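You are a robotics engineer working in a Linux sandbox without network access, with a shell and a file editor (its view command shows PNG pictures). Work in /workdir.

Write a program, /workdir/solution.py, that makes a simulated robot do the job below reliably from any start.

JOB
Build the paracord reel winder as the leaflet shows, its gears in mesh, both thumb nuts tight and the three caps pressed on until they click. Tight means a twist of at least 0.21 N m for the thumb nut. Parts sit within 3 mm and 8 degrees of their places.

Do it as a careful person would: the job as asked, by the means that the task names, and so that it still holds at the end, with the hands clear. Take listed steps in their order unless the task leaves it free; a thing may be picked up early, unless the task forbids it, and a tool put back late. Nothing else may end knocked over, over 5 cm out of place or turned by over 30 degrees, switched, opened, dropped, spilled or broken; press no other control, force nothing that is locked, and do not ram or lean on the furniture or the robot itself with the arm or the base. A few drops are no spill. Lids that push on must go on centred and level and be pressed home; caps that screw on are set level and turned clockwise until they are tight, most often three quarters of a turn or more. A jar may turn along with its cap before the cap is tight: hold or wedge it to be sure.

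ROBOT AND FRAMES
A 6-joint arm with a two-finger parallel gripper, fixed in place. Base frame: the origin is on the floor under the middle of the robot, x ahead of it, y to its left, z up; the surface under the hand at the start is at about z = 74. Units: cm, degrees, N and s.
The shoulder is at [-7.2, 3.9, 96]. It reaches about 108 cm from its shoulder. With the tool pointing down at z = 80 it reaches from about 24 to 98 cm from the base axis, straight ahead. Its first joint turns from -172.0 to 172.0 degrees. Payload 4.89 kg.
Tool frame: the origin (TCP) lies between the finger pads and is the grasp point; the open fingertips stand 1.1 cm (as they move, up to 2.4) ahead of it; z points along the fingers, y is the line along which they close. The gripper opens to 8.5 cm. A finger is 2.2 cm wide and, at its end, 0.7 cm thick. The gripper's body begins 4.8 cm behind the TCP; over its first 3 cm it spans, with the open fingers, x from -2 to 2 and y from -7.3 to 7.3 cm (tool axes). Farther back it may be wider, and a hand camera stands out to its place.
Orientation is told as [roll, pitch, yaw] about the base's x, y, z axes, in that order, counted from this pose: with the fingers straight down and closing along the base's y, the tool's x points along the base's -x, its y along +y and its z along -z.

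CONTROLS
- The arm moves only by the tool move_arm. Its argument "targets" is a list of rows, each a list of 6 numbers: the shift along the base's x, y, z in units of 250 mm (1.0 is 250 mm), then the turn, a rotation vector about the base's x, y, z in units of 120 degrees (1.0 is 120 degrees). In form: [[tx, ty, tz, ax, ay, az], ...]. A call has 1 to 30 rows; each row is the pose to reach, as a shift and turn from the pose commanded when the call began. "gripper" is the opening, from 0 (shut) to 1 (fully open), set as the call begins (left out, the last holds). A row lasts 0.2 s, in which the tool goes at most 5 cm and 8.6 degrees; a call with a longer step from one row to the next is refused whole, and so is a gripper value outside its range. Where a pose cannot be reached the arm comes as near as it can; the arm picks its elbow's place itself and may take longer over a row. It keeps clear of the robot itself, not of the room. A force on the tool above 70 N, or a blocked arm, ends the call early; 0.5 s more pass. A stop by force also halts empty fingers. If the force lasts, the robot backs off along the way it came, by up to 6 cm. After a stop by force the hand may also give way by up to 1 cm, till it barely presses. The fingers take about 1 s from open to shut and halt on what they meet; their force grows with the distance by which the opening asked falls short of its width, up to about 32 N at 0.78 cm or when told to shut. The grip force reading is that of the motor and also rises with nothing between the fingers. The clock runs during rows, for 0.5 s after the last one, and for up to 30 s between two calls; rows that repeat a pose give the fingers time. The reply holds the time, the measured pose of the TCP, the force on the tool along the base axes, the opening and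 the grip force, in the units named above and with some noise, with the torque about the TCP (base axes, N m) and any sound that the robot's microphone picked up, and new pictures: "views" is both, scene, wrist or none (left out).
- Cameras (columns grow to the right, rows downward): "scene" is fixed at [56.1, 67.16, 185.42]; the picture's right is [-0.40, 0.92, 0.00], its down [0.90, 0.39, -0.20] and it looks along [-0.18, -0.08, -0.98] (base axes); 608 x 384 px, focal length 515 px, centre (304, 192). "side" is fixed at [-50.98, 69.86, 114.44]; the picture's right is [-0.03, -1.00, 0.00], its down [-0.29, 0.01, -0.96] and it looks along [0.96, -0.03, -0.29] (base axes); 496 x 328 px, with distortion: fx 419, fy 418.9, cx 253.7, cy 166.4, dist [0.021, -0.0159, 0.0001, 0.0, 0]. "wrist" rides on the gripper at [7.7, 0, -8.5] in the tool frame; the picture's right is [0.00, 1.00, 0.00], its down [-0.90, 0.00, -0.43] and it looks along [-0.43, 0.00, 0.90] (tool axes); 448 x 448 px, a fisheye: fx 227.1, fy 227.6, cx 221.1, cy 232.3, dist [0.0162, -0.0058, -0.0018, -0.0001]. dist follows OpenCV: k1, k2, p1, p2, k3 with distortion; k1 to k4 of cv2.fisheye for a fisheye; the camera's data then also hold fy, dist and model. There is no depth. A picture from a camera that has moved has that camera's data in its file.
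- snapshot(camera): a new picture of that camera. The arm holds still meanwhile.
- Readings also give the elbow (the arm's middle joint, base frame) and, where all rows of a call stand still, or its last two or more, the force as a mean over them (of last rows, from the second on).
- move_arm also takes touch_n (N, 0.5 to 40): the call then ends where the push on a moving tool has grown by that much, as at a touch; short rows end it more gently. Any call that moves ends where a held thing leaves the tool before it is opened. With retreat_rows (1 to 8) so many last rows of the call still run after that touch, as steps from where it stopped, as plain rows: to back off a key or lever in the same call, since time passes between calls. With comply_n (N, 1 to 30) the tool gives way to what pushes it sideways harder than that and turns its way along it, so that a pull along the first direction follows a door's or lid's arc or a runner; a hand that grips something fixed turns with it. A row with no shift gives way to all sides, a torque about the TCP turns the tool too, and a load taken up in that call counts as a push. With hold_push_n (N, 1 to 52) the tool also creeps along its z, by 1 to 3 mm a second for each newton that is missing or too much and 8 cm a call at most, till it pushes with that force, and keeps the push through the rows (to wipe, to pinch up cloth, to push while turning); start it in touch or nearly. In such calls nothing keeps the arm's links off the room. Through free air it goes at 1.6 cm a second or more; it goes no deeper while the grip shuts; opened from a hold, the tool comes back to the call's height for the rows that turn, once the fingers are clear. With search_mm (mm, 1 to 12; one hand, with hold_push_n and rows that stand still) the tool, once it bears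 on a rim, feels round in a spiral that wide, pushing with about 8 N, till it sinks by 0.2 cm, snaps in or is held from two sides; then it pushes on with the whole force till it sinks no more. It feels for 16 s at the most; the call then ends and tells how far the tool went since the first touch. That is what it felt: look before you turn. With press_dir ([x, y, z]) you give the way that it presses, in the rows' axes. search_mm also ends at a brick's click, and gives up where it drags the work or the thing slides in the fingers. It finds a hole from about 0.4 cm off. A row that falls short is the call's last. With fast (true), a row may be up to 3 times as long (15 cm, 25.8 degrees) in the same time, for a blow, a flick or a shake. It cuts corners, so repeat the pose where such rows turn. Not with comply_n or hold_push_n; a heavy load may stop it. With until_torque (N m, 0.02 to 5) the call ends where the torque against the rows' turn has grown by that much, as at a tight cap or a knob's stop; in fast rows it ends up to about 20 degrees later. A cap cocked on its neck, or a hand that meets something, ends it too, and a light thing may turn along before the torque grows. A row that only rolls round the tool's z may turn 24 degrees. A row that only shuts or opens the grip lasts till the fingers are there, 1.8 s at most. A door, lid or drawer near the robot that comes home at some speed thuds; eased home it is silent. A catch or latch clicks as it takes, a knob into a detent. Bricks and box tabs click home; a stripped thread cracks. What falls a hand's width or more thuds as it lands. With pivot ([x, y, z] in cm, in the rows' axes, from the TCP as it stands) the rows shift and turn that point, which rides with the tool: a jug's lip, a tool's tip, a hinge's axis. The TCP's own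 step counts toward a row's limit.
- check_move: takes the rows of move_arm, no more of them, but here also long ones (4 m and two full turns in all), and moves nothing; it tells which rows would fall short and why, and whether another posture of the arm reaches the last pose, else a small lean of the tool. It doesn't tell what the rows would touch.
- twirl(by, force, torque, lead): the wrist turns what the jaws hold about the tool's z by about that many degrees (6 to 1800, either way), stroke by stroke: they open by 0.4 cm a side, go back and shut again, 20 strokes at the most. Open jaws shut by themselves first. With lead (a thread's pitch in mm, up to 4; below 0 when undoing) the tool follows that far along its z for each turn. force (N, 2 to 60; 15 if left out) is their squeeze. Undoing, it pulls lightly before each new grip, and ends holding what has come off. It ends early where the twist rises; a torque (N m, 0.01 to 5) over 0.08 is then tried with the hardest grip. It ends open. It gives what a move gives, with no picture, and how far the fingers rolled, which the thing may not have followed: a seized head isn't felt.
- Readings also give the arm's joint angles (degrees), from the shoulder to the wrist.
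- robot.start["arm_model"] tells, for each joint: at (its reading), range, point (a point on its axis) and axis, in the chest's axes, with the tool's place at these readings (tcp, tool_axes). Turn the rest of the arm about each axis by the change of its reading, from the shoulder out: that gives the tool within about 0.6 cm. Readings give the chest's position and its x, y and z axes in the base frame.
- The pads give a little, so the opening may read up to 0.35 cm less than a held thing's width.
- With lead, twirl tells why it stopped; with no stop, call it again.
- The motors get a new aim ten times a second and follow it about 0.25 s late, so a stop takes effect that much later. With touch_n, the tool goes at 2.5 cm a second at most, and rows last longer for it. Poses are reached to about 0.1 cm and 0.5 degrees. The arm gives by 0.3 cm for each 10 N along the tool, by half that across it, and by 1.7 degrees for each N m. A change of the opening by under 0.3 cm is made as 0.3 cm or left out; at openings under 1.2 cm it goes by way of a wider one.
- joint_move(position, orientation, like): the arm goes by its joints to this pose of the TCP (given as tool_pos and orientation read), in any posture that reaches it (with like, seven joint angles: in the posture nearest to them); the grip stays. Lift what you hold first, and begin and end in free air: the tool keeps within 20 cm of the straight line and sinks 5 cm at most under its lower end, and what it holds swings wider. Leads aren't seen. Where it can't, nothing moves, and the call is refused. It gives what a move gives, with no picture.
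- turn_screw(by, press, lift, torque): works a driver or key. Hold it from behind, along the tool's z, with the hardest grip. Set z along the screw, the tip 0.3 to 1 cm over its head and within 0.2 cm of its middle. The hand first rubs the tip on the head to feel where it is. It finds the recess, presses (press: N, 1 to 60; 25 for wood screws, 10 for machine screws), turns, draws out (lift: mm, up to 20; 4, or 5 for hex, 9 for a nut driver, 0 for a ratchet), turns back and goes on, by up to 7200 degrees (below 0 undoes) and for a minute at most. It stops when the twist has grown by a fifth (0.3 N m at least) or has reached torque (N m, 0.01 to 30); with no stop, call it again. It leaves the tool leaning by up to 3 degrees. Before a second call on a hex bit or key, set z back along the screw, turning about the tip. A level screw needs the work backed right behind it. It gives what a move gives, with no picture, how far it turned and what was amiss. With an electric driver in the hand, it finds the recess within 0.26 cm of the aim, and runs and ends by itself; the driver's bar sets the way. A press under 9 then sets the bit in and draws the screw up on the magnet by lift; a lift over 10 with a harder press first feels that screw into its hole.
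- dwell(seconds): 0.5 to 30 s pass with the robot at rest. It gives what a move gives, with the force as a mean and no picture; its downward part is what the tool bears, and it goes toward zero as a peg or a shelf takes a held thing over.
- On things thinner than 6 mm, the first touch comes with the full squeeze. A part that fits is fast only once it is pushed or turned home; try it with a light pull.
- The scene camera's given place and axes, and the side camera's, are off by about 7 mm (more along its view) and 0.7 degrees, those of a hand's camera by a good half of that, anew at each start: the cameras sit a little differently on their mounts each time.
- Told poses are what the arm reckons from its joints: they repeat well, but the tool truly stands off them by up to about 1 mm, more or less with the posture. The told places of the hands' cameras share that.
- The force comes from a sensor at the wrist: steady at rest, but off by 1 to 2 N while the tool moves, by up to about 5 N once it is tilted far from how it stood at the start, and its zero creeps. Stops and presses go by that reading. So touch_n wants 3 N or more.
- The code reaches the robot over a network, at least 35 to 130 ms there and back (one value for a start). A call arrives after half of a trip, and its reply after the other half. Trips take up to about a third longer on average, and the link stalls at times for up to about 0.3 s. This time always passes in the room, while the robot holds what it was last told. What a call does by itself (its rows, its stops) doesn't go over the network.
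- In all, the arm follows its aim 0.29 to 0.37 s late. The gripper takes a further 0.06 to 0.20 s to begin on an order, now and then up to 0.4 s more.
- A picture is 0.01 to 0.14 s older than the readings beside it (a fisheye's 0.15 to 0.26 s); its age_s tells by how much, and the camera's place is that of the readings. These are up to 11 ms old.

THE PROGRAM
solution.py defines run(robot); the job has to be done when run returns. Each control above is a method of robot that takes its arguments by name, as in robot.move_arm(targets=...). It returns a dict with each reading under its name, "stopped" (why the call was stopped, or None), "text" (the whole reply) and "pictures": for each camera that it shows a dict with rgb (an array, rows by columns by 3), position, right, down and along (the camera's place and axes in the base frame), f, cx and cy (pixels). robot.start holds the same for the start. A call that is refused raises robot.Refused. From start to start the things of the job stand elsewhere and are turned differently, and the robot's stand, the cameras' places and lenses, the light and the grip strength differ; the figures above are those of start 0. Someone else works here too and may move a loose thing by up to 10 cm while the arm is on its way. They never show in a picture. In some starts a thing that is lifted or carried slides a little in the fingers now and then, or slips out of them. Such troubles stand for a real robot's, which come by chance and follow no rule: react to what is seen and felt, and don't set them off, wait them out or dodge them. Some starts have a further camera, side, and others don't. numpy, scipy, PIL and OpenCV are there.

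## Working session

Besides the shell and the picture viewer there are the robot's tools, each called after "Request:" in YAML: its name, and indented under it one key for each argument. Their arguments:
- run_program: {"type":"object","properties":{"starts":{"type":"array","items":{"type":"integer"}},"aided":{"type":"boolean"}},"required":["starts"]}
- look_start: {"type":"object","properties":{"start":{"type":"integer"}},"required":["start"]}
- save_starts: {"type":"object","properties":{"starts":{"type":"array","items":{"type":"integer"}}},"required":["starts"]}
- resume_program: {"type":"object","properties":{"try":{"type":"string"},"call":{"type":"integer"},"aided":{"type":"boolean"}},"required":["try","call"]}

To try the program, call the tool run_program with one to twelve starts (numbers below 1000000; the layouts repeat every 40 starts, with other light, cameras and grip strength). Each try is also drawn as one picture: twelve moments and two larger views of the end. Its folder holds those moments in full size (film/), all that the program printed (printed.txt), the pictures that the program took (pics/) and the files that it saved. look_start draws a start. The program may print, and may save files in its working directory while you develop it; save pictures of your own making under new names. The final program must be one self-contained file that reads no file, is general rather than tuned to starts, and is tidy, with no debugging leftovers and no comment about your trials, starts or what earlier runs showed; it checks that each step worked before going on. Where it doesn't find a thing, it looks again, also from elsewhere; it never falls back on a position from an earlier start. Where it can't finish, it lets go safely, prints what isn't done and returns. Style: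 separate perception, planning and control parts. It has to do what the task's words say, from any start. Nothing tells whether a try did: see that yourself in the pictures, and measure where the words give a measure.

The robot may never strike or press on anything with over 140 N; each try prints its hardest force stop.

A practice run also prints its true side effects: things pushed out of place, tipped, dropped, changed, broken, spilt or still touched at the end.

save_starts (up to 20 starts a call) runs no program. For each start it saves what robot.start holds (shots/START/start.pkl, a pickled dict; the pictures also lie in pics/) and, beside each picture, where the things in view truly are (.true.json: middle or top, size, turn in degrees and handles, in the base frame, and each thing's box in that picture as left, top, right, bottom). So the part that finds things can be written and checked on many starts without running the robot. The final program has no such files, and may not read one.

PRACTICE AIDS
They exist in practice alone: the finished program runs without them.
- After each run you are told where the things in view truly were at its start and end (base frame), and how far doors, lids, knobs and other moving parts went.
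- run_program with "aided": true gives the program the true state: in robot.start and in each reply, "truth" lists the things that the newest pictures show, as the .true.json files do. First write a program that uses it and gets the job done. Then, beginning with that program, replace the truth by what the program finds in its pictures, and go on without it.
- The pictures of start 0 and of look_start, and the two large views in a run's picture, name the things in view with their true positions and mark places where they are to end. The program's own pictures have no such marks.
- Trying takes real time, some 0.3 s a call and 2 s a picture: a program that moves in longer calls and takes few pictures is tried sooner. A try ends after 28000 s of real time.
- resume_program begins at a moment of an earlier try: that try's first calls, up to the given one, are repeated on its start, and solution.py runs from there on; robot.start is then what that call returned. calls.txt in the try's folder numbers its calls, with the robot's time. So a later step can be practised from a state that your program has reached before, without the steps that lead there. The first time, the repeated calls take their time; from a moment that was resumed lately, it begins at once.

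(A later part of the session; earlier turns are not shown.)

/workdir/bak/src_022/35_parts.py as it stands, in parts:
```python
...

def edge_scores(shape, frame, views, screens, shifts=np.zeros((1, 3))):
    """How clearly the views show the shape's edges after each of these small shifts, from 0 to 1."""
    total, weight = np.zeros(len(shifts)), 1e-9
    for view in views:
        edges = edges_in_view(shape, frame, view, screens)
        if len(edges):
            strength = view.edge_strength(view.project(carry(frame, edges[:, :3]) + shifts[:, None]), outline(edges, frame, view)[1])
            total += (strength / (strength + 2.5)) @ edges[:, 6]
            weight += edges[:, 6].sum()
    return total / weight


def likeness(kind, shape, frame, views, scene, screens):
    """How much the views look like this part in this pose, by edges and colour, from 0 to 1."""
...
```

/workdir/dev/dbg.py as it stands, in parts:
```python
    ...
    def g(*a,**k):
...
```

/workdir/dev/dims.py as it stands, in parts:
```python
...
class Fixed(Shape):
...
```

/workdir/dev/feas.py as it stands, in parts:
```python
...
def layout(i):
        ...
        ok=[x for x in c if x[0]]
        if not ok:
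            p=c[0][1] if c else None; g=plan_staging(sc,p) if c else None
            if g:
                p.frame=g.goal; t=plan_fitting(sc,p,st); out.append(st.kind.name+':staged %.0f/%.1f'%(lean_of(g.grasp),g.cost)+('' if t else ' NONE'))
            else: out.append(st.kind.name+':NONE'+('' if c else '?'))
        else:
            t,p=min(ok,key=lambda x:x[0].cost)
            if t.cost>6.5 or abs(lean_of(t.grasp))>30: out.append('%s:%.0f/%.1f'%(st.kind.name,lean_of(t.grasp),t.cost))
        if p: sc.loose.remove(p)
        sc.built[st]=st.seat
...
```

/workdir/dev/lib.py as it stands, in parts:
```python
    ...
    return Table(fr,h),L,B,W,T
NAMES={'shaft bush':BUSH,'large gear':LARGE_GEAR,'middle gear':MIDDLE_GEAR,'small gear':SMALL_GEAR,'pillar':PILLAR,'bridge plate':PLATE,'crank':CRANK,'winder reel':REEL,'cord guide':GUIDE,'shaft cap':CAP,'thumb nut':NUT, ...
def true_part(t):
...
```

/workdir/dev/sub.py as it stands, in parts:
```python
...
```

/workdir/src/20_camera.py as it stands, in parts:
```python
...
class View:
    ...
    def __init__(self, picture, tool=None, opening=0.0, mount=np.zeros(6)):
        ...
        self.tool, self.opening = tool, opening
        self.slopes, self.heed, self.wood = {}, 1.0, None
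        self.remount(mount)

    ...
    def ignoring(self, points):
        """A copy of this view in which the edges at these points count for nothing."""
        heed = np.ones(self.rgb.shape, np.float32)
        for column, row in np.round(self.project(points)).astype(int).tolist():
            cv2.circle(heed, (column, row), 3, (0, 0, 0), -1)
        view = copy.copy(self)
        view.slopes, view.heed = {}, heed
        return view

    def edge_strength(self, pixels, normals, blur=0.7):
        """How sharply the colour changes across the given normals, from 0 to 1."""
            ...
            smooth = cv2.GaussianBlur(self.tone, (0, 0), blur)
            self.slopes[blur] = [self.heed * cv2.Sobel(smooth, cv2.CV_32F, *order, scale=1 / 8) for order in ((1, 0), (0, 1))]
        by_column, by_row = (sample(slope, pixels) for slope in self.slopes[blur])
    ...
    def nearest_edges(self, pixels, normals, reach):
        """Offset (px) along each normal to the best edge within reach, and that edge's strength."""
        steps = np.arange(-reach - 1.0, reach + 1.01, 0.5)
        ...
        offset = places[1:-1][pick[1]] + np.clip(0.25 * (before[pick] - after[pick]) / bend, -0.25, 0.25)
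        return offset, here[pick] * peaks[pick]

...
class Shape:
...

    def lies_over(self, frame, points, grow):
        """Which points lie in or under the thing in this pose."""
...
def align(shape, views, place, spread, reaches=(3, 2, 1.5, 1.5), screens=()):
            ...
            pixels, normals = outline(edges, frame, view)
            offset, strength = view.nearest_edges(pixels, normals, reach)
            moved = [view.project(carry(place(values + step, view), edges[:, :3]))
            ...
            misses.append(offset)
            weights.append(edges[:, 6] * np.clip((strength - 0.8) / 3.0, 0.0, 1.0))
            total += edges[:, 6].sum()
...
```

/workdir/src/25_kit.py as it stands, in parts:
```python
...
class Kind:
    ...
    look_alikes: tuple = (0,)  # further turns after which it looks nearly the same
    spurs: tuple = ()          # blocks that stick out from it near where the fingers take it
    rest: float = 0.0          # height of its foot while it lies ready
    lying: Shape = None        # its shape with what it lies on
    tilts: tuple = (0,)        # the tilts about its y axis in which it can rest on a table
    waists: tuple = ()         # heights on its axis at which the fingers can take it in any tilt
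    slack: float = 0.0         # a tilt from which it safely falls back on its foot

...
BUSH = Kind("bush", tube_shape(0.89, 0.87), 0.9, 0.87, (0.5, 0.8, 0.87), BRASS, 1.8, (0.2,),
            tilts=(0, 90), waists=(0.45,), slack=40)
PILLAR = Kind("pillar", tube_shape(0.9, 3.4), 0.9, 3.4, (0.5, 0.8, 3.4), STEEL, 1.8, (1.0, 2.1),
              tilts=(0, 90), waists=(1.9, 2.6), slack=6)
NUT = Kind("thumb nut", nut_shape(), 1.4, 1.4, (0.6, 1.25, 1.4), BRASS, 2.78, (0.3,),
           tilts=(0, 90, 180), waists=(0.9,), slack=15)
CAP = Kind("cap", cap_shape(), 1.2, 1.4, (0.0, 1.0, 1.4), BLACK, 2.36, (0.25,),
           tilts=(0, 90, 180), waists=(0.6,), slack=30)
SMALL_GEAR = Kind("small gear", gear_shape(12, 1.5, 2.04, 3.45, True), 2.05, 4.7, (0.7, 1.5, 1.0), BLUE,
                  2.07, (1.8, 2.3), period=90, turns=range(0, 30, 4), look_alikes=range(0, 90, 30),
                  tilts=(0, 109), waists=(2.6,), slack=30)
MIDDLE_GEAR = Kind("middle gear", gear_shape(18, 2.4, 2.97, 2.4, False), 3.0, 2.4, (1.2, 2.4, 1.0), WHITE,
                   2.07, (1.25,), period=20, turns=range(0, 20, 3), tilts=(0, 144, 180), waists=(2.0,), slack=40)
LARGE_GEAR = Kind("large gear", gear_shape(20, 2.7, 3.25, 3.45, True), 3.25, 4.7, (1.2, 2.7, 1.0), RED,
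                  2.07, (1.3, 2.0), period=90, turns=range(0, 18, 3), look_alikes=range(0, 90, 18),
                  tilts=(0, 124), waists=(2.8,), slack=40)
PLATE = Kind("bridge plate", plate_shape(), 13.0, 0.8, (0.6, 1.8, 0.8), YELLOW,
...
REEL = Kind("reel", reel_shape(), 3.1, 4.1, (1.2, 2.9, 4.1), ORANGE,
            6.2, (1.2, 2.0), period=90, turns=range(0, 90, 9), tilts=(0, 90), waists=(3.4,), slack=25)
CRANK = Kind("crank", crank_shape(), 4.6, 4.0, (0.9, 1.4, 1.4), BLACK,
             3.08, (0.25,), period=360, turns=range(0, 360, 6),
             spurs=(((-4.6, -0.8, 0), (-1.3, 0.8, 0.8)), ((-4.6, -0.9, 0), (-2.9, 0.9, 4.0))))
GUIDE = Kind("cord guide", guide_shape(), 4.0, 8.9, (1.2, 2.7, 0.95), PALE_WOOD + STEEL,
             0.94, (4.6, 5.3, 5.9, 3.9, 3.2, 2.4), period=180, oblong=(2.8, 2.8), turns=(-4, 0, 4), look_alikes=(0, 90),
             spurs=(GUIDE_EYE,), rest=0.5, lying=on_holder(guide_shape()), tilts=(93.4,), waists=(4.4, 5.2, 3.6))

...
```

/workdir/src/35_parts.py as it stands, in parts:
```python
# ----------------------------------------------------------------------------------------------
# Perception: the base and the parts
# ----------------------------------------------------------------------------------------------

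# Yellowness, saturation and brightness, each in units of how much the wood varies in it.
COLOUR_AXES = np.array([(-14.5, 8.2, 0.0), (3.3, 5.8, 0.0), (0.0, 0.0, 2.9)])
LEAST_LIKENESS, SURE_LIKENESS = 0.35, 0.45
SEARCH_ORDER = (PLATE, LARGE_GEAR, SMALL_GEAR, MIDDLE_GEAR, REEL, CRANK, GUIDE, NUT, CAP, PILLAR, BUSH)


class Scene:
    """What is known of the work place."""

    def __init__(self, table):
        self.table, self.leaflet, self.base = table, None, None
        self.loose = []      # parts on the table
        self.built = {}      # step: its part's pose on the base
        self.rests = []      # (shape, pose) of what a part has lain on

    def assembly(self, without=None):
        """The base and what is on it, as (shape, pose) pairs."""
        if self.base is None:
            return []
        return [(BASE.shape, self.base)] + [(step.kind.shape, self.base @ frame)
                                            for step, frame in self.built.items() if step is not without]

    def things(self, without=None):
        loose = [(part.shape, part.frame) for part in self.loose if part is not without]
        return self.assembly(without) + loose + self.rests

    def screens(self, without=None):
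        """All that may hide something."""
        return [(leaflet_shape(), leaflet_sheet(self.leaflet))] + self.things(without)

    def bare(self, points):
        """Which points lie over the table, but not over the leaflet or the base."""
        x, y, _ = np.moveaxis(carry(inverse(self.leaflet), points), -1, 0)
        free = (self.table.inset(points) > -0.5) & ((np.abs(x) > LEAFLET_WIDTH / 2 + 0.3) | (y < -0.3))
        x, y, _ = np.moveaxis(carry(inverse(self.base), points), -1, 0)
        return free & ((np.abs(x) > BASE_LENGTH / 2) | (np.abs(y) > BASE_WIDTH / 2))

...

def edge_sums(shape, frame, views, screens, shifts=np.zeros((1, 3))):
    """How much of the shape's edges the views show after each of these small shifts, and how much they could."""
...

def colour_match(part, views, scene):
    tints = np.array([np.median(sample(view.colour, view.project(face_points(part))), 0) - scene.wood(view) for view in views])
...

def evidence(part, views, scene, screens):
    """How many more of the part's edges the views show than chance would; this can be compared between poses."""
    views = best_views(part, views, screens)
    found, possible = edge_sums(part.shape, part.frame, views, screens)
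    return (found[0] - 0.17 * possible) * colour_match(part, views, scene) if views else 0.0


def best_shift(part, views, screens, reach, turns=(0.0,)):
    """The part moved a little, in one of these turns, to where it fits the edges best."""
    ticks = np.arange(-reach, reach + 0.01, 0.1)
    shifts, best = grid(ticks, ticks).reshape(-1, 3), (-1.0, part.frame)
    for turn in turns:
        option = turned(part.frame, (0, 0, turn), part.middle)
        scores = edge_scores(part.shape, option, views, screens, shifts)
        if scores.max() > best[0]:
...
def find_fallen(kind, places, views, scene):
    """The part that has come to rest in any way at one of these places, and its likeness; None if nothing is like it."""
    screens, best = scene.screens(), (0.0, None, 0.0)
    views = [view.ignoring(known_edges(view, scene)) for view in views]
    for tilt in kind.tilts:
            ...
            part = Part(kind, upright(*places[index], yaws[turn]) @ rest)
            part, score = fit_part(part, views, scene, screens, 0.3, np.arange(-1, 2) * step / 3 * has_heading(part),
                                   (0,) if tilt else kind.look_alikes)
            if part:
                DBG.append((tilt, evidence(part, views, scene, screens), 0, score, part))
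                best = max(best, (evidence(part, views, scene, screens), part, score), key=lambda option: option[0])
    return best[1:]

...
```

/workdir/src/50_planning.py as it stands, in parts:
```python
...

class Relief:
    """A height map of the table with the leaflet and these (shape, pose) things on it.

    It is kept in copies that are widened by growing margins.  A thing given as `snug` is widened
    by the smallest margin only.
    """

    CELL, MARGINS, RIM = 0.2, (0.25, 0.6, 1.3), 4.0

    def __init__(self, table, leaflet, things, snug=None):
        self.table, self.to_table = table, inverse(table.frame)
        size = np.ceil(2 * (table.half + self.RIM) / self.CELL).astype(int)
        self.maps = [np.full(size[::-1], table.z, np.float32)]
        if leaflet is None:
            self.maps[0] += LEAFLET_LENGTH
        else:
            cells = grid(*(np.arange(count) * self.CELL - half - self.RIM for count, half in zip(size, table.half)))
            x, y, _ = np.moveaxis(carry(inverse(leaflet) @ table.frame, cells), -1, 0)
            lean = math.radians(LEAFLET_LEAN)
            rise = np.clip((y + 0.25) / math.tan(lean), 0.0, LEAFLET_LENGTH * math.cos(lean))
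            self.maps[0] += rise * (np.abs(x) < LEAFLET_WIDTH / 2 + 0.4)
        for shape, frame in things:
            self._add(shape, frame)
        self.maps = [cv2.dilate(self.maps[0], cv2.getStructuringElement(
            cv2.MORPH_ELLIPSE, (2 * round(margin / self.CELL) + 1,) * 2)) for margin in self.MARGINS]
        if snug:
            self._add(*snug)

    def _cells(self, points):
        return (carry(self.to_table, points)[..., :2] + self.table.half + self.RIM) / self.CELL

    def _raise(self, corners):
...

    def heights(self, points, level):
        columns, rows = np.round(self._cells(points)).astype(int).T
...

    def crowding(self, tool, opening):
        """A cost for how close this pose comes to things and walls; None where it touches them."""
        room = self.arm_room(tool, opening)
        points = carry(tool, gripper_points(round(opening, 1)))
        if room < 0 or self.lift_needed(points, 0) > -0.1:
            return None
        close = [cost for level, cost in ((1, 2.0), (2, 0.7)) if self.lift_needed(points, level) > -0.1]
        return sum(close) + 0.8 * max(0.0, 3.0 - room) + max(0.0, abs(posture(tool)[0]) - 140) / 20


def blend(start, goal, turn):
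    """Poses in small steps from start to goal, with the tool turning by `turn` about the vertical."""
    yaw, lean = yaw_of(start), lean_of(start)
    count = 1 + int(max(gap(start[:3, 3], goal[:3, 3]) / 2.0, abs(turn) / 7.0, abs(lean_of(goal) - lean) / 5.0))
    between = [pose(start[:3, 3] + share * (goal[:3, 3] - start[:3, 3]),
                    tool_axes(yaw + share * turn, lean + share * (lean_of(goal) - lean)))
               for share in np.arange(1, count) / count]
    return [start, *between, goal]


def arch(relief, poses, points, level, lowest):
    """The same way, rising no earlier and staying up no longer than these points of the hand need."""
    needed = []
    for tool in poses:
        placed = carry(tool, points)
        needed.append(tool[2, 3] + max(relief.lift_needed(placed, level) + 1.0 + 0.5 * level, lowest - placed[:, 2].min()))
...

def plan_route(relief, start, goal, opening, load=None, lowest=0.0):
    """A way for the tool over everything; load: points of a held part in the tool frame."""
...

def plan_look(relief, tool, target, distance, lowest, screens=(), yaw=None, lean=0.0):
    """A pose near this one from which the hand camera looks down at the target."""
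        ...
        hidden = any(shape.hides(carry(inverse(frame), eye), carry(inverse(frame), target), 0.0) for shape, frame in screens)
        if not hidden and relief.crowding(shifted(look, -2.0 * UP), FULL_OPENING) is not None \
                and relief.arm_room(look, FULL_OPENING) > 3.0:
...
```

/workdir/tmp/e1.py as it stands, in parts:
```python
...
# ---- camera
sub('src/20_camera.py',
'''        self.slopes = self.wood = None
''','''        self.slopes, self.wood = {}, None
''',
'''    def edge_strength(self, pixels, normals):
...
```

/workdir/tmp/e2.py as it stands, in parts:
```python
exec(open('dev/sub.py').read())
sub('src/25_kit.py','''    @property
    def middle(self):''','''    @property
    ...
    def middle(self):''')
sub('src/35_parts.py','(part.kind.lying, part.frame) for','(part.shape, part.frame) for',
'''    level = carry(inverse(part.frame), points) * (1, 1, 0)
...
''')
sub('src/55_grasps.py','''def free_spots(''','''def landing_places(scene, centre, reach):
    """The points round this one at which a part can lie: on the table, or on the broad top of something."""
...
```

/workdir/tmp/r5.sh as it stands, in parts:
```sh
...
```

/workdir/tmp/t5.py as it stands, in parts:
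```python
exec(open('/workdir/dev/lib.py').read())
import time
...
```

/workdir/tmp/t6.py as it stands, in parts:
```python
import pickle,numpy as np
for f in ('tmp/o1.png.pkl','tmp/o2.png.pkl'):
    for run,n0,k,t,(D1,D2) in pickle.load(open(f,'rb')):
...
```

```bash
cd /workdir && cat > tmp/t7.py <<'E'
exec(open('/workdir/dev/lib.py').read())
A=[a for f in ('tmp/o1.png.pkl','tmp/o2.png.pkl') for a in pickle.load(open(f,'rb'))]
TRUE={('48',24):180,('48',58):180,('50',58):180,('50',24):0,('41',56):0}
RR={}
def ev(part,V,sig,c,own,sat):
    tot=0
    for v in V:
        fr=part.frame
        if own: fr=slide(fr,align(part.shape,[v],lambda x,_:slide(fr,x),(own,own,1e-3),(1.5,))[0])
        e=edges_in_view(part.shape,fr,v)
        if not len(e): continue
        px,n=outline(e,fr,v); off,st=v.nearest_edges(px,n,1.5)
        m=np.clip((st-0.8)/sat,0,1)*np.exp(-(off/sig)**2)*v.heed[px[:,1].round().astype(int),px[:,0].round().astype(int),0]
        crowd=np.exp(-((px[:,None]-px)**2).sum(-1)/1.5**2).sum(1)
        tot+=((m-c)/crowd).sum()
    return tot
for run,n0,k,t,(D1,D2) in A:
    if k not in ('cap','thumb nut','bush'): continue
    if run not in RR: RR[run]=RUN(run)
    G=[(r,v,sc) for r,v,sc in RR[run] if r.get('tag',(0,0,0))[2]==n0]; sc=G[0][2]; V=[v.ignoring(known_edges(v,sc)) for _,v,_ in G]
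    true=TRUE.get((run[-2:],n0),t and t['tilt']); true=true%180 if k=='bush' else true; out=[]
    for P in ((0.7,0.12,0,3),(0.5,0.1,0.05,3),(0.5,0.1,0.05,1.5),(0.4,0.1,0.05,3)):
        b={tl:max(ev(Part(KN[k],d[5]),V,*P) for d in sorted((d for d in D2 if d[0]==tl),key=lambda d:-d[1])[:3]) for tl in {d[0] for d in D2}}
        out.append('%3.0f/%3.0f'%(b[true],max(x for tl,x in b.items() if tl!=true)))
    print(run[-2:],n0,'%-10s %3d'%(k,true),' | '.join(out))
E
OMP_NUM_THREADS=1 python3 tmp/t7.py
```

```text
41 18 cap          0 116/ 53 | 102/ 57 | 103/ 60 |  87/ 47
41 25 bush         0  84/ 25 |  69/ 19 |  70/ 20 |  56/ 13
41 44 cap        180  96/ 31 |  80/ 35 |  81/ 41 |  62/ 27
41 56 thumb nut    0 122/ 69 | 114/ 55 | 114/ 60 | 100/ 40
41 74 bush        90  61/ 26 |  51/ 19 |  51/ 21 |  42/ 12
41 80 cap         90  81/ 42 |  69/ 34 |  70/ 39 |  56/ 26
43 18 cap         90  47/ 26 |  41/ 19 |  48/ 27 |  33/ 10
48 18 cap          0 115/ 58 | 118/ 67 | 120/ 71 | 106/ 57
48 24 thumb nut  180  59/ 43 |  40/ 32 |  43/ 33 |  27/ 23
48 30 bush        90  31/ 36 |  25/ 27 |  26/ 28 |  19/ 19
48 50 cap          0  76/ 36 |  94/ 42 |  99/ 47 |  83/ 31
48 58 thumb nut  180 142/ 57 | 122/ 47 | 123/ 48 | 103/ 36
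48 72 bush         0  95/ 29 |  82/ 21 |  82/ 22 |  68/ 16
48 78 cap          0  98/ 52 | 100/ 50 | 103/ 54 |  87/ 40
50 18 cap        180  78/ 28 |  66/ 27 |  67/ 29 |  51/ 18
50 24 thumb nut    0 131/ 54 | 128/ 54 | 128/ 56 | 113/ 41
50 58 thumb nut  180 167/ 68 | 152/ 67 | 153/ 67 | 129/ 49
50 76 bush         0  76/ 24 |  65/ 19 |  66/ 20 |  51/ 14
50 82 cap        180  77/ 28 |  65/ 33 |  66/ 36 |  51/ 24
```

```bash
cd /workdir && python3 - <<'E'
exec(open('dev/sub.py').read())
between('src/35_parts.py','def evidence','def best_shift','''def evidence(part, views, scene, screens):
    """The length of sharply fitting edges that this pose accounts for; it can be compared between poses."""
    views, total = best_views(part, views, screens, 4), 0.0
    for view in views:
        edges = edges_in_view(part.shape, part.frame, view, screens)
        if len(edges):
            pixels, normals = outline(edges, part.frame, view)
            offset, clearness = view.nearest_edges(pixels, normals, 1.5)
            overlap = np.exp(-((pixels[:, None] - pixels) ** 2).sum(-1) / 1.5 ** 2).sum(1)
            total += ((clearness * np.exp(-(offset / 0.7) ** 2) - 0.12) / overlap).sum()
    return total * math.sqrt(colour_match(part, views, scene)) if views else 0.0


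''')
between('src/35_parts.py','def edge_sums','def colour_match','''def edge_scores(shape, frame, views, screens, shifts=np.zeros((1, 3))):
    """How clearly the views show the shape's edges after each of these small shifts, from 0 to 1."""
    found, possible = np.zeros(len(shifts)), 1e-9
    for view in views:
        edges = edges_in_view(shape, frame, view, screens)
        if len(edges):
            pixels = view.project(carry(frame, edges[:, :3]) + shifts[:, None])
            found += view.edge_strength(pixels, outline(edges, frame, view)[1]) @ edges[:, 6]
            possible += edges[:, 6].sum()
    return found / possible


''')
sub('src/20_camera.py','self.slopes, self.heed, self.wood = {}, 1.0, None','self.slopes, self.wood = {}, None\n        self.heed = np.ones(self.rgb.shape[:2], np.float32)',
'''        heed = np.ones(self.rgb.shape, np.float32)
        for column, row in np.round(self.project(points)).astype(int).tolist():
            cv2.circle(heed, (column, row), 3, (0, 0, 0), -1)
        view = copy.copy(self)
        view.slopes, view.heed = {}, heed
''','''        view = copy.copy(self)
        view.slopes, view.heed = {}, self.heed.copy()
        for pixel in np.round(self.project(points)).astype(int).tolist():
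            cv2.circle(view.heed, pixel, 3, 0, -1)
''',
'''[self.heed * cv2.Sobel(smooth, cv2.CV_32F, *order, scale=1 / 8) for order in ((1, 0), (0, 1))]''',
'''[self.heed[..., None] * cv2.Sobel(smooth, cv2.CV_32F, *order, scale=1 / 8)
                                 for order in ((1, 0), (0, 1))]''',
'''and that edge's strength."""''','''and how clear that edge is, from 0 to 1."""''',
'''        return offset, here[pick] * peaks[pick]''','''        return offset, np.clip((here[pick] - 0.8) / 3.0, 0.0, 1.0) * peaks[pick] * sample(self.heed, pixels)''',
'''offset, strength = view.nearest_edges(pixels, normals, reach)''','''offset, clearness = view.nearest_edges(pixels, normals, reach)''',
'''edges[:, 6] * np.clip((strength - 0.8) / 3.0, 0.0, 1.0))''','''edges[:, 6] * clearness)''')
E
bash tmp/r5.sh; cat tmp/a.txt tmp/b.txt | cut -c1-110
```

```text
41 18 cap          true   0 |   0 0.79 [-0.  0.  0.] |   0 0.71 [-0.  0.  0.] 3s 3s
41 25 bush         true 180 |   0 0.65 [-0.  0.  0.] |   0 0.69 [-0.  0.  0.] 2s 2s
41 31 pillar       true  90 |  90 0.57 [0. 0. 0.] |  90 0.53 [-0.  0.  0.] 3s 2s
41 37 small gear   true 106 | 109 0.28 [-0.   0.  -0.1] | 109 0.32 [-0.  -0.1 -0.1] 3s 2s
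41 44 cap          true 180 | 180 0.32 [-0.  -0.  -0.1] | 180 0.58 [ 0.  -0.1 -0.1] 2s 2s
41 50 middle gear  true   0 |   0 0.81 [-0.  0.  0.] |   0 0.77 [0. 0. 0.] 4s 4s
41 56 thumb nut    true None |   0 0.76 [39.3 52.8 74.6] |   0 0.79 [39.3 52.8 74.6] 5s 3s
41 62 large gear   true   0 |   0 0.53 [-0.  0.  0.] |   0 0.57 [-0.   0.1  0. ] 4s 3s
41 68 reel         true   0 |   0 0.73 [ 0. -0.  0.] |   0 0.77 [ 0. -0.  0.] 5s 3s
41 74 bush         true  90 |  90 0.45 [ 0.6 -0.1 -0. ] |  90 0.56 [ 0.   0.1 -0. ] 2s 1s
41 80 cap          true  90 |   0 0.51 [ 0.1 -0.2 -0.5] |  90 0.47 [ 0.   0.1 -0. ] 2s 3s
41 86 cord guide   true  93 |  93 0.39 [-0.1  0.  -0. ] |  93 0.44 [-0.1  0.  -0. ] 5s 2s
43 18 cap          true  90 | 180 0.26 [-0.   0.  -0.6] |  90 0.31 [ 0.  -0.  -0.1] 3s 3s
48 18 cap          true   0 |   0 0.69 [-0. -0.  0.] |   0 0.71 [ 0. -0.  0.] 3s 3s
48 24 thumb nut    true None | 180 0.43 [86.4 18.2 74.7] | 180 0.39 [86.3 18.2 74.7] 2s 3s
48 30 bush         true  90 |  90 0.53 [ 0.1  0.  -0.1] |  90 0.56 [ 0.1  0.  -0.1] 2s 2s
48 36 pillar       true  90 |  90 0.45 [ 0.  -0.6  0. ] |  90 0.51 [ 0.1 -0.   0. ] 3s 2s
48 42 small gear   true   0 |   0 0.52 [ 0.1 -0.   0. ] |   0 0.61 [ 0.1 -0.   0. ] 4s 3s
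48 50 cap          true   0 |   0 0.45 [ 0.1  0.1 -0.1] |   0 0.56 [ 0.   0.  -0.1] 3s 3s
48 58 thumb nut    true None | 180 0.59 [86.   4.8 74.7] | 180 0.58 [86.   4.8 74.7] 3s 3s
48 64 large gear   true   0 |   0 0.51 [0.1 0.  0. ] |   0 0.54 [0. 0. 0.] 4s 2s
48 72 bush         true   0 |   0 0.75 [ 0. -0.  0.] |   0 0.84 [ 0.1 -0.   0. ] 1s 1s
48 78 cap          true   0 |   0 0.54 [ 0.1  0.  -0.1] |   0 0.58 [ 0.1  0.  -0.1] 2s 3s
48 84 cord guide   true  93 |  93 0.54 [ 0.  0. -0.] |  93 0.57 [-0.   0.1 -0. ] 4s 2s
50 18 cap          true 180 | 180 0.47 [ 0.   0.  -0.1] | 180 0.45 [-0.   0.  -0.1] 3s 3s
50 24 thumb nut    true None |   0 0.78 [69.3 38.7 74.6] |   0 0.82 [69.3 38.7 74.6] 3s 3s
50 32 pillar       true  90 |  90 0.51 [0. 0. 0.] |  90 0.46 [-0.   0.1  0. ] 2s 1s
50 38 small gear   true 111 | 109 0.33 [-1.  -0.8  0.1] | 109 0.50 [-0.   0.   0.1] 2s 2s
50 44 crank        true   0 |   0 0.55 [0.4 1.6 0. ] |   0 0.58 [0.4 1.6 0. ] 3s 1s
50 52 middle gear  true   0 |   0 0.78 [-0.1 -0.   0. ] |   0 0.75 [-0.1 -0.   0. ] 3s 2s
50 58 thumb nut    true None | 180 0.71 [66.4 40.8 74.7] | 180 0.58 [66.4 40.8 74.7] 2s 2s
50 64 large gear   true   0 |   0 0.54 [-0. -0.  0.] |   0 0.54 [-0. -0.  0.] 3s 3s
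50 70 reel         true  10 |   0 0.76 [ 0.2  0.3 -0.5] |   0 0.59 [ 0.2  0.2 -0.5] 5s 3s
50 76 bush         true   0 |   0 0.76 [-0.1  0.   0. ] |   0 0.78 [-0.1  0.1  0. ] 3s 1s
50 82 cap          true 180 | 180 0.42 [-0.  -0.  -0.1] | 180 0.46 [-0.  -0.  -0.1] 2s 2s
50 88 cord guide   true  93 |  93 0.63 [-0.1 -0.  -0. ] |  93 0.57 [-0.1 -0.1 -0. ] 2s 1s
```

```bash
cd /workdir && cat > tmp/t8.py <<'E'
exec(open('/workdir/dev/lib.py').read())
A=pickle.load(open(sys.argv[1],'rb')); RR={}; DBG=[]; out=[]
for run,n0,k,t,(D1,D2) in A:
    if run not in RR: RR[run]=RUN(run)
    G=[(r,v,sc) for r,v,sc in RR[run] if r.get('tag',(0,0,0))[2]==n0]; sc=G[0][2]; V=[v for _,v,_ in G]; c=G[0][0]['tag'][1]
    d=max(D2,key=lambda d:d[1]); sc.loose.append(Part(KN[k],d[5])); P=landing_places(sc,c,10)
    for s,f in sc.rests:
        if s.drums: P=P[np.linalg.norm(P[:,:2]-f[:2,3],axis=1)>s.drums[0][2]+0.4]
    DBG.clear(); find_fallen(KN[k],P,V,sc); e=max(DBG,key=lambda d:d[1]); out.append('%s %.0f/%.2f f%.0f/%.2f'%(k,d[1],d[3],e[1],e[3]))
print('; '.join(out))
E
export OMP_NUM_THREADS=1; python3 tmp/t8.py tmp/o1.png.pkl & sleep 2; python3 tmp/t8.py tmp/o2.png.pkl; wait
```

```text
cap 114/0.71 f17/0.18; bush 83/0.69 f10/0.19; pillar 53/0.53 f12/0.13; small gear 68/0.32 f2/0.06; cap 94/0.58 f7/0.11; middle gear 296/0.77 f5/0.08; thumb nut 121/0.79 f15/0.10; large gear 339/0.57 f1/0.01; reel 346/0.77 f1/0.01; bush 60/0.56 f11/0.17; cap 78/0.47 f13/0.25; cord guide 158/0.44 f3/0.19; cap 53/0.31 f7/0.07Traceback (most recent call last):
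  File "/workdir/tmp/t8.py", line 9, in <module>
    DBG.clear(); find_fallen(KN[k],P,V,sc); e=max(DBG,key=lambda d:d[1]); out.append('%s %.0f/%.2f f%.0f/%.2f'%(k,d[1],d[3],e[1],e[3]))
                                              ~~~^^^^^^^^^^^^^^^^^^^^^^^
ValueError: max() iterable argument is empty
```

```bash
cd /workdir
python3 - <<'E'
exec(open('dev/sub.py').read())
sub('src/35_parts.py','''                DBG.append((tilt, evidence(part, views, scene, screens), 0, score, part))
                best = max(best, (evidence(part, views, scene, screens), part, score), key=lambda option: option[0])
    return best[1:]''','''                found.append((evidence(part, views, scene, screens), part))
    return max(found, key=lambda option: option[0])''',
'''    screens, best = scene.screens(), (0.0, None, 0.0)
''','''    screens, found = scene.screens(), [(0.0, None)]
''','''            part, score = fit_part(part, views, scene, screens, 0.3, np.arange(-1, 2) * step / 3 * has_heading(part),
                                   (0,) if tilt else kind.look_alikes)''','''            part, _ = fit_part(part, views, scene, screens, 0.3, (-step / 3, 0, step / 3) if len(yaws) > 1 else (0,),
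                               (0,) if tilt else kind.look_alikes)''',
'''    """The part that has come to rest in any way at one of these places, and its likeness; None if nothing is like it."""''',
'''    """The best evidence of a part of this kind that rests in any way at one of these places, and that part."""''')
sub('src/25_kit.py','''    waists: tuple = ()         # heights on its axis at which the fingers can take it in any tilt
    slack: float = 0.0         # a tilt from which it safely falls back on its foot''',
'''    slack: float = 3.0         # how far from the first of these it may be let go, to fall into it
    waists: tuple = ()         # heights on its axis, with its widths there, at which it can be taken when fallen''',
'waists=(0.45,)','waists=((0.45, 1.8),)','waists=(1.9, 2.6)','waists=((1.9, 1.8), (2.6, 1.8))','waists=(0.9,)','waists=((0.95, 2.78),)',
'waists=(0.6,)','waists=((0.6, 2.36),)','waists=(2.6,)','waists=((2.6, 2.07),)','waists=(2.0,), slack=40','waists=((0.5, 5.9),), slack=55',
'waists=(2.8,)','waists=((2.8, 2.07),)','waists=(3.4,)','waists=((3.9, 6.2),)','waists=(4.4, 5.2, 3.6))','slack=60,\n             waists=((4.4, 0.94), (5.2, 0.94), (3.6, 0.94)))',
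'''    spurs: tuple = ()          # blocks that stick out from it near where the fingers take it
''','',
''',
             spurs=(((-4.6, -0.8, 0), (-1.3, 0.8, 0.8)), ((-4.6, -0.9, 0), (-2.9, 0.9, 4.0))))''',')','spurs=(GUIDE_EYE,), ','')
between('src/50_planning.py','class Relief:','    def heights','''class Relief:
    """A height map of the table with the leaflet and these (shape, pose) things on it.

    It is kept in copies that are widened by growing margins.
    """

    CELL, MARGINS, RIM = 0.2, (0.25, 0.6, 1.3), 4.0

    def __init__(self, table, leaflet, things):
        self.table, self.to_table, self.costs = table, inverse(table.frame), {}
        size = np.ceil(2 * (table.half + self.RIM) / self.CELL).astype(int)
        heights = np.full(size[::-1], table.z, np.float32)
        if leaflet is None:
            heights += LEAFLET_LENGTH
        else:
            cells = grid(*(np.arange(count) * self.CELL - half - self.RIM for count, half in zip(size, table.half)))
            x, y, _ = np.moveaxis(carry(inverse(leaflet) @ table.frame, cells), -1, 0)
            lean = math.radians(LEAFLET_LEAN)
            rise = np.clip((y + 0.25) / math.tan(lean), 0.0, LEAFLET_LENGTH * math.cos(lean))
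            heights += rise * (np.abs(x) < LEAFLET_WIDTH / 2 + 0.4)
        for corners in (carry(frame, solid) for shape, frame in things for solid in shape.solids()):
            outline = cv2.convexHull(np.round(self._cells(corners)).astype(np.int32))
            mask = cv2.fillConvexPoly(np.zeros(heights.shape, np.uint8), outline, 1) > 0
            heights[mask] = np.maximum(heights[mask], corners[:, 2].max())
        self.maps = [cv2.dilate(heights, cv2.getStructuringElement(cv2.MORPH_ELLIPSE, (2 * round(margin / self.CELL) + 1,) * 2))
                     for margin in self.MARGINS]

    def _cells(self, points):
        return (carry(self.to_table, points)[..., :2] + self.table.half + self.RIM) / self.CELL

''')
between('src/50_planning.py','    def crowding','def blend','''    def crowding(self, tool, opening):
        """A cost for how close this pose comes to things and walls; infinite where it touches them."""
        points = carry(tool, gripper_points(round(opening, 1)))
        if self.lift_needed(points, 0) > -0.1:
            return math.inf
        room = self.arm_room(tool, opening)
        if room < 0:
            return math.inf
        close = [cost for level, cost in ((1, 2.0), (2, 0.7)) if self.lift_needed(points, level) > -0.1]
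        return sum(close) + 0.8 * max(0.0, 3.0 - room) + max(0.0, abs(posture(tool)[0]) - 140) / 20

    def descent_cost(self, tool, opening, headroom):
        """The cost of coming down to this pose from above; infinite where that cannot be done."""
        key = (tool.round(2) + 0.0).tobytes(), opening, headroom
        if key not in self.costs:
            cost = self.crowding(tool, opening)
            self.costs[key] = cost if cost < math.inf and self.arm_room(shifted(tool, headroom * UP), opening) >= 0 else math.inf
        return self.costs[key]


def relief_of(scene, without=None):
    return Relief(scene.table, scene.leaflet, scene.things(without))


''')
between('src/50_planning.py','def plan_route','def plan_look','''def courses(start, goal, hub):
    """Level ways from start to goal, the plainest first: straight, or by a place where the tool turns."""
    middle = (start[:3, 3] + goal[:3, 3]) / 2
    short = wrap(yaw_of(goal) - yaw_of(start))
    for via, turn in itertools.product((None, middle, (middle + hub) / 2, hub), (short, short - math.copysign(360, short))):
        if via is None:
            yield blend(start, goal, turn)
            continue
        for before, after in ((0.0, 1.0), (0.5, 0.5), (0.0, 0.0), (1.0, 1.0)):
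            first, second = (pose(via, tool_axes(yaw_of(start) + share * turn, lean_of(end) * (before != after)))
                             for share, end in ((before, start), (after, goal)))
            yield (blend(start, first, before * turn) + blend(first, second, (after - before) * turn)
                   + blend(second, goal, (1 - after) * turn))


def plan_route(relief, start, goal, openings, load=(), lowest=0.0):
    """A way for the tool over everything, while its opening goes from one value to another.

    load: points of a held part in the tool frame.  lowest: the least height over the table on the way.
    """
    points = np.vstack([gripper_points(opening) for opening in np.unique(np.linspace(*openings, 3).round(1))] + [*load])
    hub = carry(relief.table.frame, (0, 6 - relief.table.half[1], 0))
    hub[2] = min(start[2, 3], goal[2, 3])
    least_room = min(2.0, *(relief.arm_room(tool, max(openings)) for tool in (start, goal))) - 0.3
    for level, floor in ((2, lowest), (1, lowest), (0, lowest), (0, 0.0)):
        for poses in courses(start, goal, hub):
            route = arch(relief, poses, points, level, relief.table.z + floor)
            if all(relief.arm_room(tool, max(openings)) >= max(least_room, -10.0) for tool in route[1:]):
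                return route
    return None


''')
sub('src/50_planning.py','''relief.crowding(shifted(look, -2.0 * UP), FULL_OPENING) is not None''','''relief.crowding(shifted(look, -2.0 * UP), FULL_OPENING) < math.inf''')
open('src/55_grasps.py','w').write('''# ----------------------------------------------------------------------------------------------
# Planning: how to take a part and where to set it
# ----------------------------------------------------------------------------------------------

MOST_LEAN = 65
HEADROOM = 7.0       # free height that a grasp needs above it, for looking and lifting


@dataclass
class Grasp:
    """The tool's pose round a part, the part's width there, and the opening with which the hand comes down."""
    cost: float
    tool: np.ndarray
    width: float
    opening: float = 0.0


@dataclass
class Release:
    """A part's pose where it is let go, and the opening with which the hand goes up."""
    cost: float
    frame: np.ndarray
    opening: float


@functools.cache
def grip_on(kind, tips, yaw, lean):
    """The tool's pose in an upright part's frame, with the lowest corner of the fingertips at this height."""
    axes, angle = tool_axes(yaw, lean), math.radians(lean)
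    aside = float(np.clip(1.5 * math.tan(angle), -0.7, 0.7))
    height = tips + (FINGER_HALF_WIDTH - abs(aside)) * abs(math.sin(angle))
    return pose(height * UP - axes @ (aside, 0.0, finger_reach(kind.width)), axes)


def upright_grasps(part, fineness):
    """The ways to take a part that stands on its foot, with angles in steps of `fineness`."""
    kind = part.kind
    leans = range(-MOST_LEAN + MOST_LEAN % fineness, MOST_LEAN + 1, fineness)
    for lean, (rank, tips), yaw in itertools.product(leans, enumerate(kind.tips), range(0, 360, 180 if kind is PLATE else fineness)):
        yield Grasp(abs(lean) / 8 + 0.4 * rank, part.frame @ grip_on(kind, tips, yaw, lean), kind.width)


def waist_grasps(part):
    """The ways to take a fallen part across its axis, with the fingers closing level."""
    along = bearing(part.frame[:3, 2])
    yaws = range(0, 360, 20) if tilt_of(part.frame) > 170 else (along, along + 180)
    for yaw, lean, (waist, width), depth, aside in itertools.product(
            yaws, range(-MOST_LEAN, MOST_LEAN + 1, 5), part.kind.waists, (1.0, 0.6, 0.3), (0.0, -0.5, 0.5)):
        axes = tool_axes(yaw, lean)
        place = carry(part.frame, waist * UP) - axes @ (aside, 0.0, finger_reach(width) - depth)
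        yield Grasp((lean / 25) ** 2 + 3 * (1.0 - depth) + abs(aside), pose(place, axes), width)


def misses(shape, frame, tool, opening):
    """Whether the hand, at this opening, can go straight up and down round a thing."""
    return not shape.lies_over(frame, carry(tool, gripper_points(round(opening, 1))), 0.15).any()


def closes_freely(part, grasp):
    """Whether the fingers, closing on a part, touch it only where they are meant to."""
    points = carry(inverse(part.frame) @ grasp.tool, gripper_points(round(grasp.width + 0.3, 1)))
    return not part.kind.shape.contains(points, 0.1).any()


def plan_release(relief, kind, grasp, held, goals, rise, budget=math.inf):
    """The cheapest of these goals, (cost, pose) pairs, to which the hand can come down by `rise` with a part."""
    best, grip = None, inverse(held)
    for cost, frame in goals:
        if cost >= budget:
            continue
        tool = frame @ grip
        cost += abs(wrap(yaw_of(tool) - yaw_of(grasp.tool))) / 600
        if cost >= budget or abs(lean_of(tool)) > MOST_LEAN + 1:
            continue
        for opening in (grasp.width + 1.0, grasp.width + 2.0)[:1 + (kind is GUIDE)]:
            total = cost + relief.descent_cost(tool, opening, rise)
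            if total < budget and misses(kind.shape, frame, tool, opening):
                best, budget = Release(total, frame, opening), total
    return best


def plan_transfer(scene, part, grasps, goals_for, rise):
    """The best grasp and release for a loose part, or None; goals_for(held) lists the goals for a grasp."""
    relief, best, budget = relief_of(scene, part), None, math.inf
    for grasp, (play, tightness) in itertools.product(sorted(grasps, key=lambda grasp: grasp.cost), ((2.0, 0.0), (1.0, 1.0))):
        cost, opening = grasp.cost + tightness, grasp.width + play
        if cost < budget:
            cost += relief.descent_cost(grasp.tool, opening, HEADROOM)
        if cost < budget and misses(part.shape, part.frame, grasp.tool, opening) and closes_freely(part, grasp):
            held = inverse(grasp.tool) @ part.frame
            release = plan_release(relief, part.kind, grasp, held, goals_for(held, grasp.width), rise, budget - cost)
            if release:
                best, budget = (Grasp(cost, grasp.tool, grasp.width, opening), release), cost + release.cost
    return best


def plan_fitting(scene, part, step):
    """The best way to bring a part to its seat; a bush may be let slide down the end of its shaft.

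    Of the fallen parts only the cord guide goes there at once: it cannot be stood on the table first.
    """
    kind, seat, rise = part.kind, scene.base @ step.seat, step.entry + 2.0 - step.z

    def goals(fineness, tidy_cost=0.0):
        drops = (0.0, 1.0, 2.7) if kind is BUSH else (0.0,)
        listed = [(0.5 * drop, seat @ upright(0, 0, drop, turn)) for drop in drops for turn in range(0, 360, kind.period or fineness)]
        return lambda held, width: [(cost + tidy_cost * tilt_of(TOOL_DOWN @ held[:3, :3]), frame) for cost, frame in listed]

    if part.fallen:
        return plan_transfer(scene, part, waist_grasps(part), goals(5, 0.1), rise) if kind is GUIDE else None
    return (plan_transfer(scene, part, upright_grasps(part, 10), goals(10), rise)
            or plan_transfer(scene, part, upright_grasps(part, 5), goals(5), rise))


def free_spots(scene, part):
    """The places on the table with the most room round them."""
    cells = scene.table.cells(2.0, 8.0).reshape(-1, 3)
    relief = relief_of(scene, part)
    taken = scene.table.cells(1.0).reshape(-1, 3)
    taken = taken[relief.heights(taken, 1) > scene.table.z + 0.1]
    room = np.array([np.linalg.norm(taken - cell, axis=1).min() for cell in cells])
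    merit, spots = np.minimum(room, 11.0) - 0.05 * np.linalg.norm(cells - scene.base[:3, 3], axis=1), []
    for cell, around in zip(cells[np.argsort(-merit)], room[np.argsort(-merit)]):
        if len(spots) < 4 and around > min(part.kind.radius + 1.5, 6.0) and all(gap(cell, spot) > 8 for spot in spots) \\
                and relief.arm_room(pose(cell + 4.0 * UP, tool_axes(bearing(cell))), 5.0) > 3.0:
            spots.append(cell)
    return spots


def resting_cost(kind, tilt):
    """A cost for letting a part go in this tilt: it should come to rest on its foot, or else nearer to that."""
    costs = [abs(tilt - rest) / 12 + (rest / 9 if rank else 0.0) for rank, rest in enumerate(kind.tilts)
             if abs(tilt - rest) <= (3.0 if rank else kind.slack)]
    return min(costs, default=math.inf)


def table_goals(relief, kind, spots, held, width):
    """Goals for setting a held part down on one of these spots; a lying one is to point at the robot."""
    corners, goals = np.vstack(kind.shape.solids()), []
    for lean in range(-MOST_LEAN, MOST_LEAN + 1, 5):
        frame = pose(axes=tool_axes(0, lean)) @ held
        cost = resting_cost(kind, tilt_of(frame))
        if cost == math.inf:
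            continue
        lowest = carry(frame, corners)[:, 2].min()
        drop = max(0.0, lowest + 0.2 - (gripper_points(round(width, 1)) @ tool_axes(0, lean)[2]).min())
        frame = shifted(frame, (drop - lowest) * UP - carry(frame, kind.height / 2 * UP) * (1, 1, 0))
        for (rank, spot), yaw in itertools.product(enumerate(spots if drop < 1.0 else ()), range(0, 360, 30)):
            goal = upright(*spot, yaw) @ frame
            away = abs(wrap(bearing(goal[:3, 2]) - bearing(SHOULDER - spot))) * (60 < tilt_of(goal) < 170)
            if kind is not PLATE or relief.lift_needed(carry(goal, kind.shape.edges[:, :3]), 2) < 0:
                goals.append((cost + (lean / 25) ** 2 + 3 * drop + 0.3 * rank + away / 20, goal))
    return sorted(goals, key=lambda goal: goal[0])


def plan_staging(scene, part):
    """A way to move a part to a free place, more nearly upright, from where it can be taken in a better way."""
    goals_for = functools.partial(table_goals, relief_of(scene, part), part.kind, free_spots(scene, part))
    return plan_transfer(scene, part, waist_grasps(part) if part.fallen else upright_grasps(part, 5), goals_for, HEADROOM)


def plan_setting_down(scene, part, grasp, held):
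    """Where to set the part in the hand down on the table."""
    relief = relief_of(scene)
    goals = table_goals(relief, part.kind, free_spots(scene, part), held, grasp.width)
    return plan_release(relief, part.kind, grasp, held, goals, HEADROOM)


def landing_places(scene, centre, reach):
    """The points round this one at which a part can lie: on the table, or on the broad top of something."""
    relief = relief_of(scene)
    places = square_cells(centre, reach, 0.3).reshape(-1, 3)
    places[:, 2] = relief.heights(places, 0)
    around = np.array([relief.heights(places + 1.8 * heading(yaw), 0) for yaw in range(0, 360, 30)])
    return places[((np.abs(around - places[:, 2]) < 0.02).mean(0) > 0.4) & (scene.table.inset(places) > 0)]


def plan_sightings(scene, tool, opening, wide):
    """Poses at and beside this one from which to look at the base, past a held part that may be wide."""
    relief = relief_of(scene)
    beside = [shifted(tool, side * scene.base[:3, 1] + UP) for side in (-7.0, 7.0)]
    beside = sorted((look for look in beside if relief.arm_room(look, opening) > 1.0), key=lambda look: gap(look[:3, 3], SHOULDER))
    return beside if wide else [tool] + beside


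def plan_twirl(scene, step):
    """The upright grip on a nut from which the hand has the most room for a quarter turn back."""
    seat = scene.base @ step.seat
    relief = relief_of(scene, step)
    costs = [relief.descent_cost(seat @ grip_on(NUT, NUT.tips[0], yaw, 0), NUT.width + 1.0, 5.0) for yaw in range(0, 360, 5)]
    swept = [np.roll(costs, 1 - index)[:21] for index in range(len(costs))]
    index = int(np.argmin([cost.max() + cost.mean() for cost in swept]))
    return grip_on(NUT, NUT.tips[0], 5 * index, 0) if np.isfinite(swept[index].max()) else None


def plan_press(scene, point, swing=0):
    """The pose in which the shut fingertips, upright, rest on this point and can turn clockwise by `swing`."""
    relief = relief_of(scene)
    tools = [pose(point + finger_reach(0.0) * UP, tool_axes(yaw)) for yaw in range(0, 360, 10)]
    costs = np.array([relief.descent_cost(shifted(tool, 0.4 * UP), 0.0, 4.0) for tool in tools])
    costs = np.max([np.roll(costs, turn // 10) for turn in range(0, swing + 1, 10)], 0)
    return tools[int(costs.argmin())] if costs.min() < math.inf else None
''')
sub('src/20_camera.py','''    def lies_over(self''','''    def contains(self, points, grow):
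        inside = [(np.hypot(*(points[:, :2] - (x, y)).T) < radius + grow) & (points[:, 2] > bottom - grow) & (points[:, 2] < top + grow)
                  for x, y, radius, bottom, top, _ in self.drums]
        inside += [np.all((points > low - grow) & (points < high + grow), 1) for low, high in self.blocks + self.clear]
        return np.any(inside, 0)

    def lies_over(self''')
between('dev/feas.py',"        if not ok:","        if p: sc",'''        if not ok:
            p=c[0][1] if c else None; g=plan_staging(sc,p) if c else None
            if g:
                p.frame=g[1].frame; t=plan_fitting(sc,p,st); out.append(st.kind.name+':staged %.0f/%.1f'%(lean_of(g[0].tool),g[0].cost)+('' if t else ' NONE'))
            else: out.append(st.kind.name+':NONE'+('' if c else '?'))
        else:
            (t,r),p=min(ok,key=lambda x:x[0][0].cost+x[0][1].cost)
            if t.cost+r.cost>6.5 or abs(lean_of(t.tool))>30: out.append('%s:%.0f/%.1f'%(st.kind.name,lean_of(t.tool),t.cost+r.cost))
''')
E
export OMP_NUM_THREADS=1; (timeout 550 python3 dev/feas.py $(seq 0 2 39) > tmp/a.txt 2>&1 &) ; sleep 2; timeout 550 python3 dev/feas.py $(seq 1 2 39) > tmp/b.txt 2>&1; sleep 20; cat tmp/a.txt tmp/b.txt | sort -n
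```

```text
0 14s cord guide:-40/8.4
1 11s 
2 8s 
3 8s 
4 9s 
5 11s cap:30/6.6 cord guide:-40/9.1
6 7s bush:40/7.4
7 12s cap:30/5.5
8 6s 
9 9s cord guide:40/6.5
10 6s 
11 7s crank:20/7.0
12 7s 
13 9s 
14 10s 
15 10s cap:40/7.5
16 15s cap:NONE
17 11s 
18 7s 
19 12s cord guide:30/7.7
20 7s 
21 10s 
22 5s 
23 12s 
24 8s 
25 10s 
26 10s 
27 8s 
28 9s 
29 6s 
30 15s cord guide:-30/7.1
31 7s 
32 7s 
33 5s 
34 6s 
35 5s 
36 5s 
37 7s 
38 10s small gear:40/5.8 cord guide:30/7.5
39 8s 
```

```bash
cd /workdir && cat > tmp/f16.py <<'E'
import sys; sys.path.insert(0,'/workdir/dev'); from feas import *
sc=layout(16); print('table',sc.table.frame[:3,3],yaw_of(sc.table.frame),'leaflet in table',carry(inverse(sc.table.frame),sc.leaflet[:3,3]))
for p in sc.loose:
    if p.kind is CAP: print(p.position,'table',carry(inverse(sc.table.frame),p.position),'leaflet',carry(inverse(sc.leaflet),p.position),'r',gap(p.position,SHOULDER))
p=max((p for p in sc.loose if p.kind is CAP),key=lambda p:carry(inverse(sc.table.frame),p.position)[1]); sc.loose=[p]
R=relief_of(sc,p); rows=[]
for g in upright_grasps(p,5):
    pts=carry(g.tool,gripper_points(3.4)); rows.append((R.lift_needed(pts,0),R.arm_room(g.tool,3.4),R.arm_room(shifted(g.tool,7*UP),3.4),wrap(yaw_of(g.tool)-yaw_of(sc.table.frame)),lean_of(g.tool)))
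rows=np.array(rows); ok=rows[(rows[:,0]<-0.1)]; print(len(ok)); print(ok[np.argsort(-ok[:,1])][:8]); ok=rows[rows[:,1]>0]; print(ok[np.argsort(ok[:,0])][:8])
im=cv2.imread('shots/16/pics/000_scene.png'); cv2.imwrite('tmp/o.png',cv2.resize(im,None,fx=2,fy=2))
E
OMP_NUM_THREADS=1 python3 tmp/f16.py
```

```text
table [47.383 58.69  74.   ] -44.96401610325399 leaflet in table [1.481 7.973 0.   ]
[44.5 31.3 74. ] table [ 17.316 -21.417   0.   ] leaflet [ 15.954 -29.326   0.   ] r 49.61794030388605
[79.1 51.2 74. ] table [27.734 17.113  0.   ] leaflet [26.216  9.247  0.   ] r 89.2471288053571
[43.8 40.3 74. ] table [ 10.46  -15.544   0.   ] leaflet [  9.075 -23.481   0.   ] r 55.25332569176266
337
[[ -0.3    -0.081  -0.081 -75.036 -50.   ]
 [ -0.309  -0.306  -0.306 -70.036 -40.   ]
 [ -0.309  -0.306  -0.306 109.964  40.   ]
 [ -0.323  -0.396  -0.396 129.964  20.   ]
 [ -0.294  -0.536  -0.536 -75.036 -55.   ]
 [ -0.313  -0.729  -0.729 -65.036 -35.   ]
 [ -0.313  -0.729  -0.729 114.964  35.   ]
 [ -0.32   -0.762  -0.762 124.964  25.   ]]
[[  0.197   0.112   0.112 124.964  20.   ]
 [  1.641   0.211   0.211 109.964  35.   ]
 [  1.641   0.211   0.211 -70.036 -35.   ]
 [  2.189   0.352   0.352 -75.036 -45.   ]
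 [  2.189   0.352   0.352 104.964  45.   ]
 [  2.382   0.457   0.457 -80.036 -60.   ]
 [  2.874   0.857   0.857  99.964  55.   ]
 [  2.874   0.857   0.857 -80.036 -55.   ]]
```

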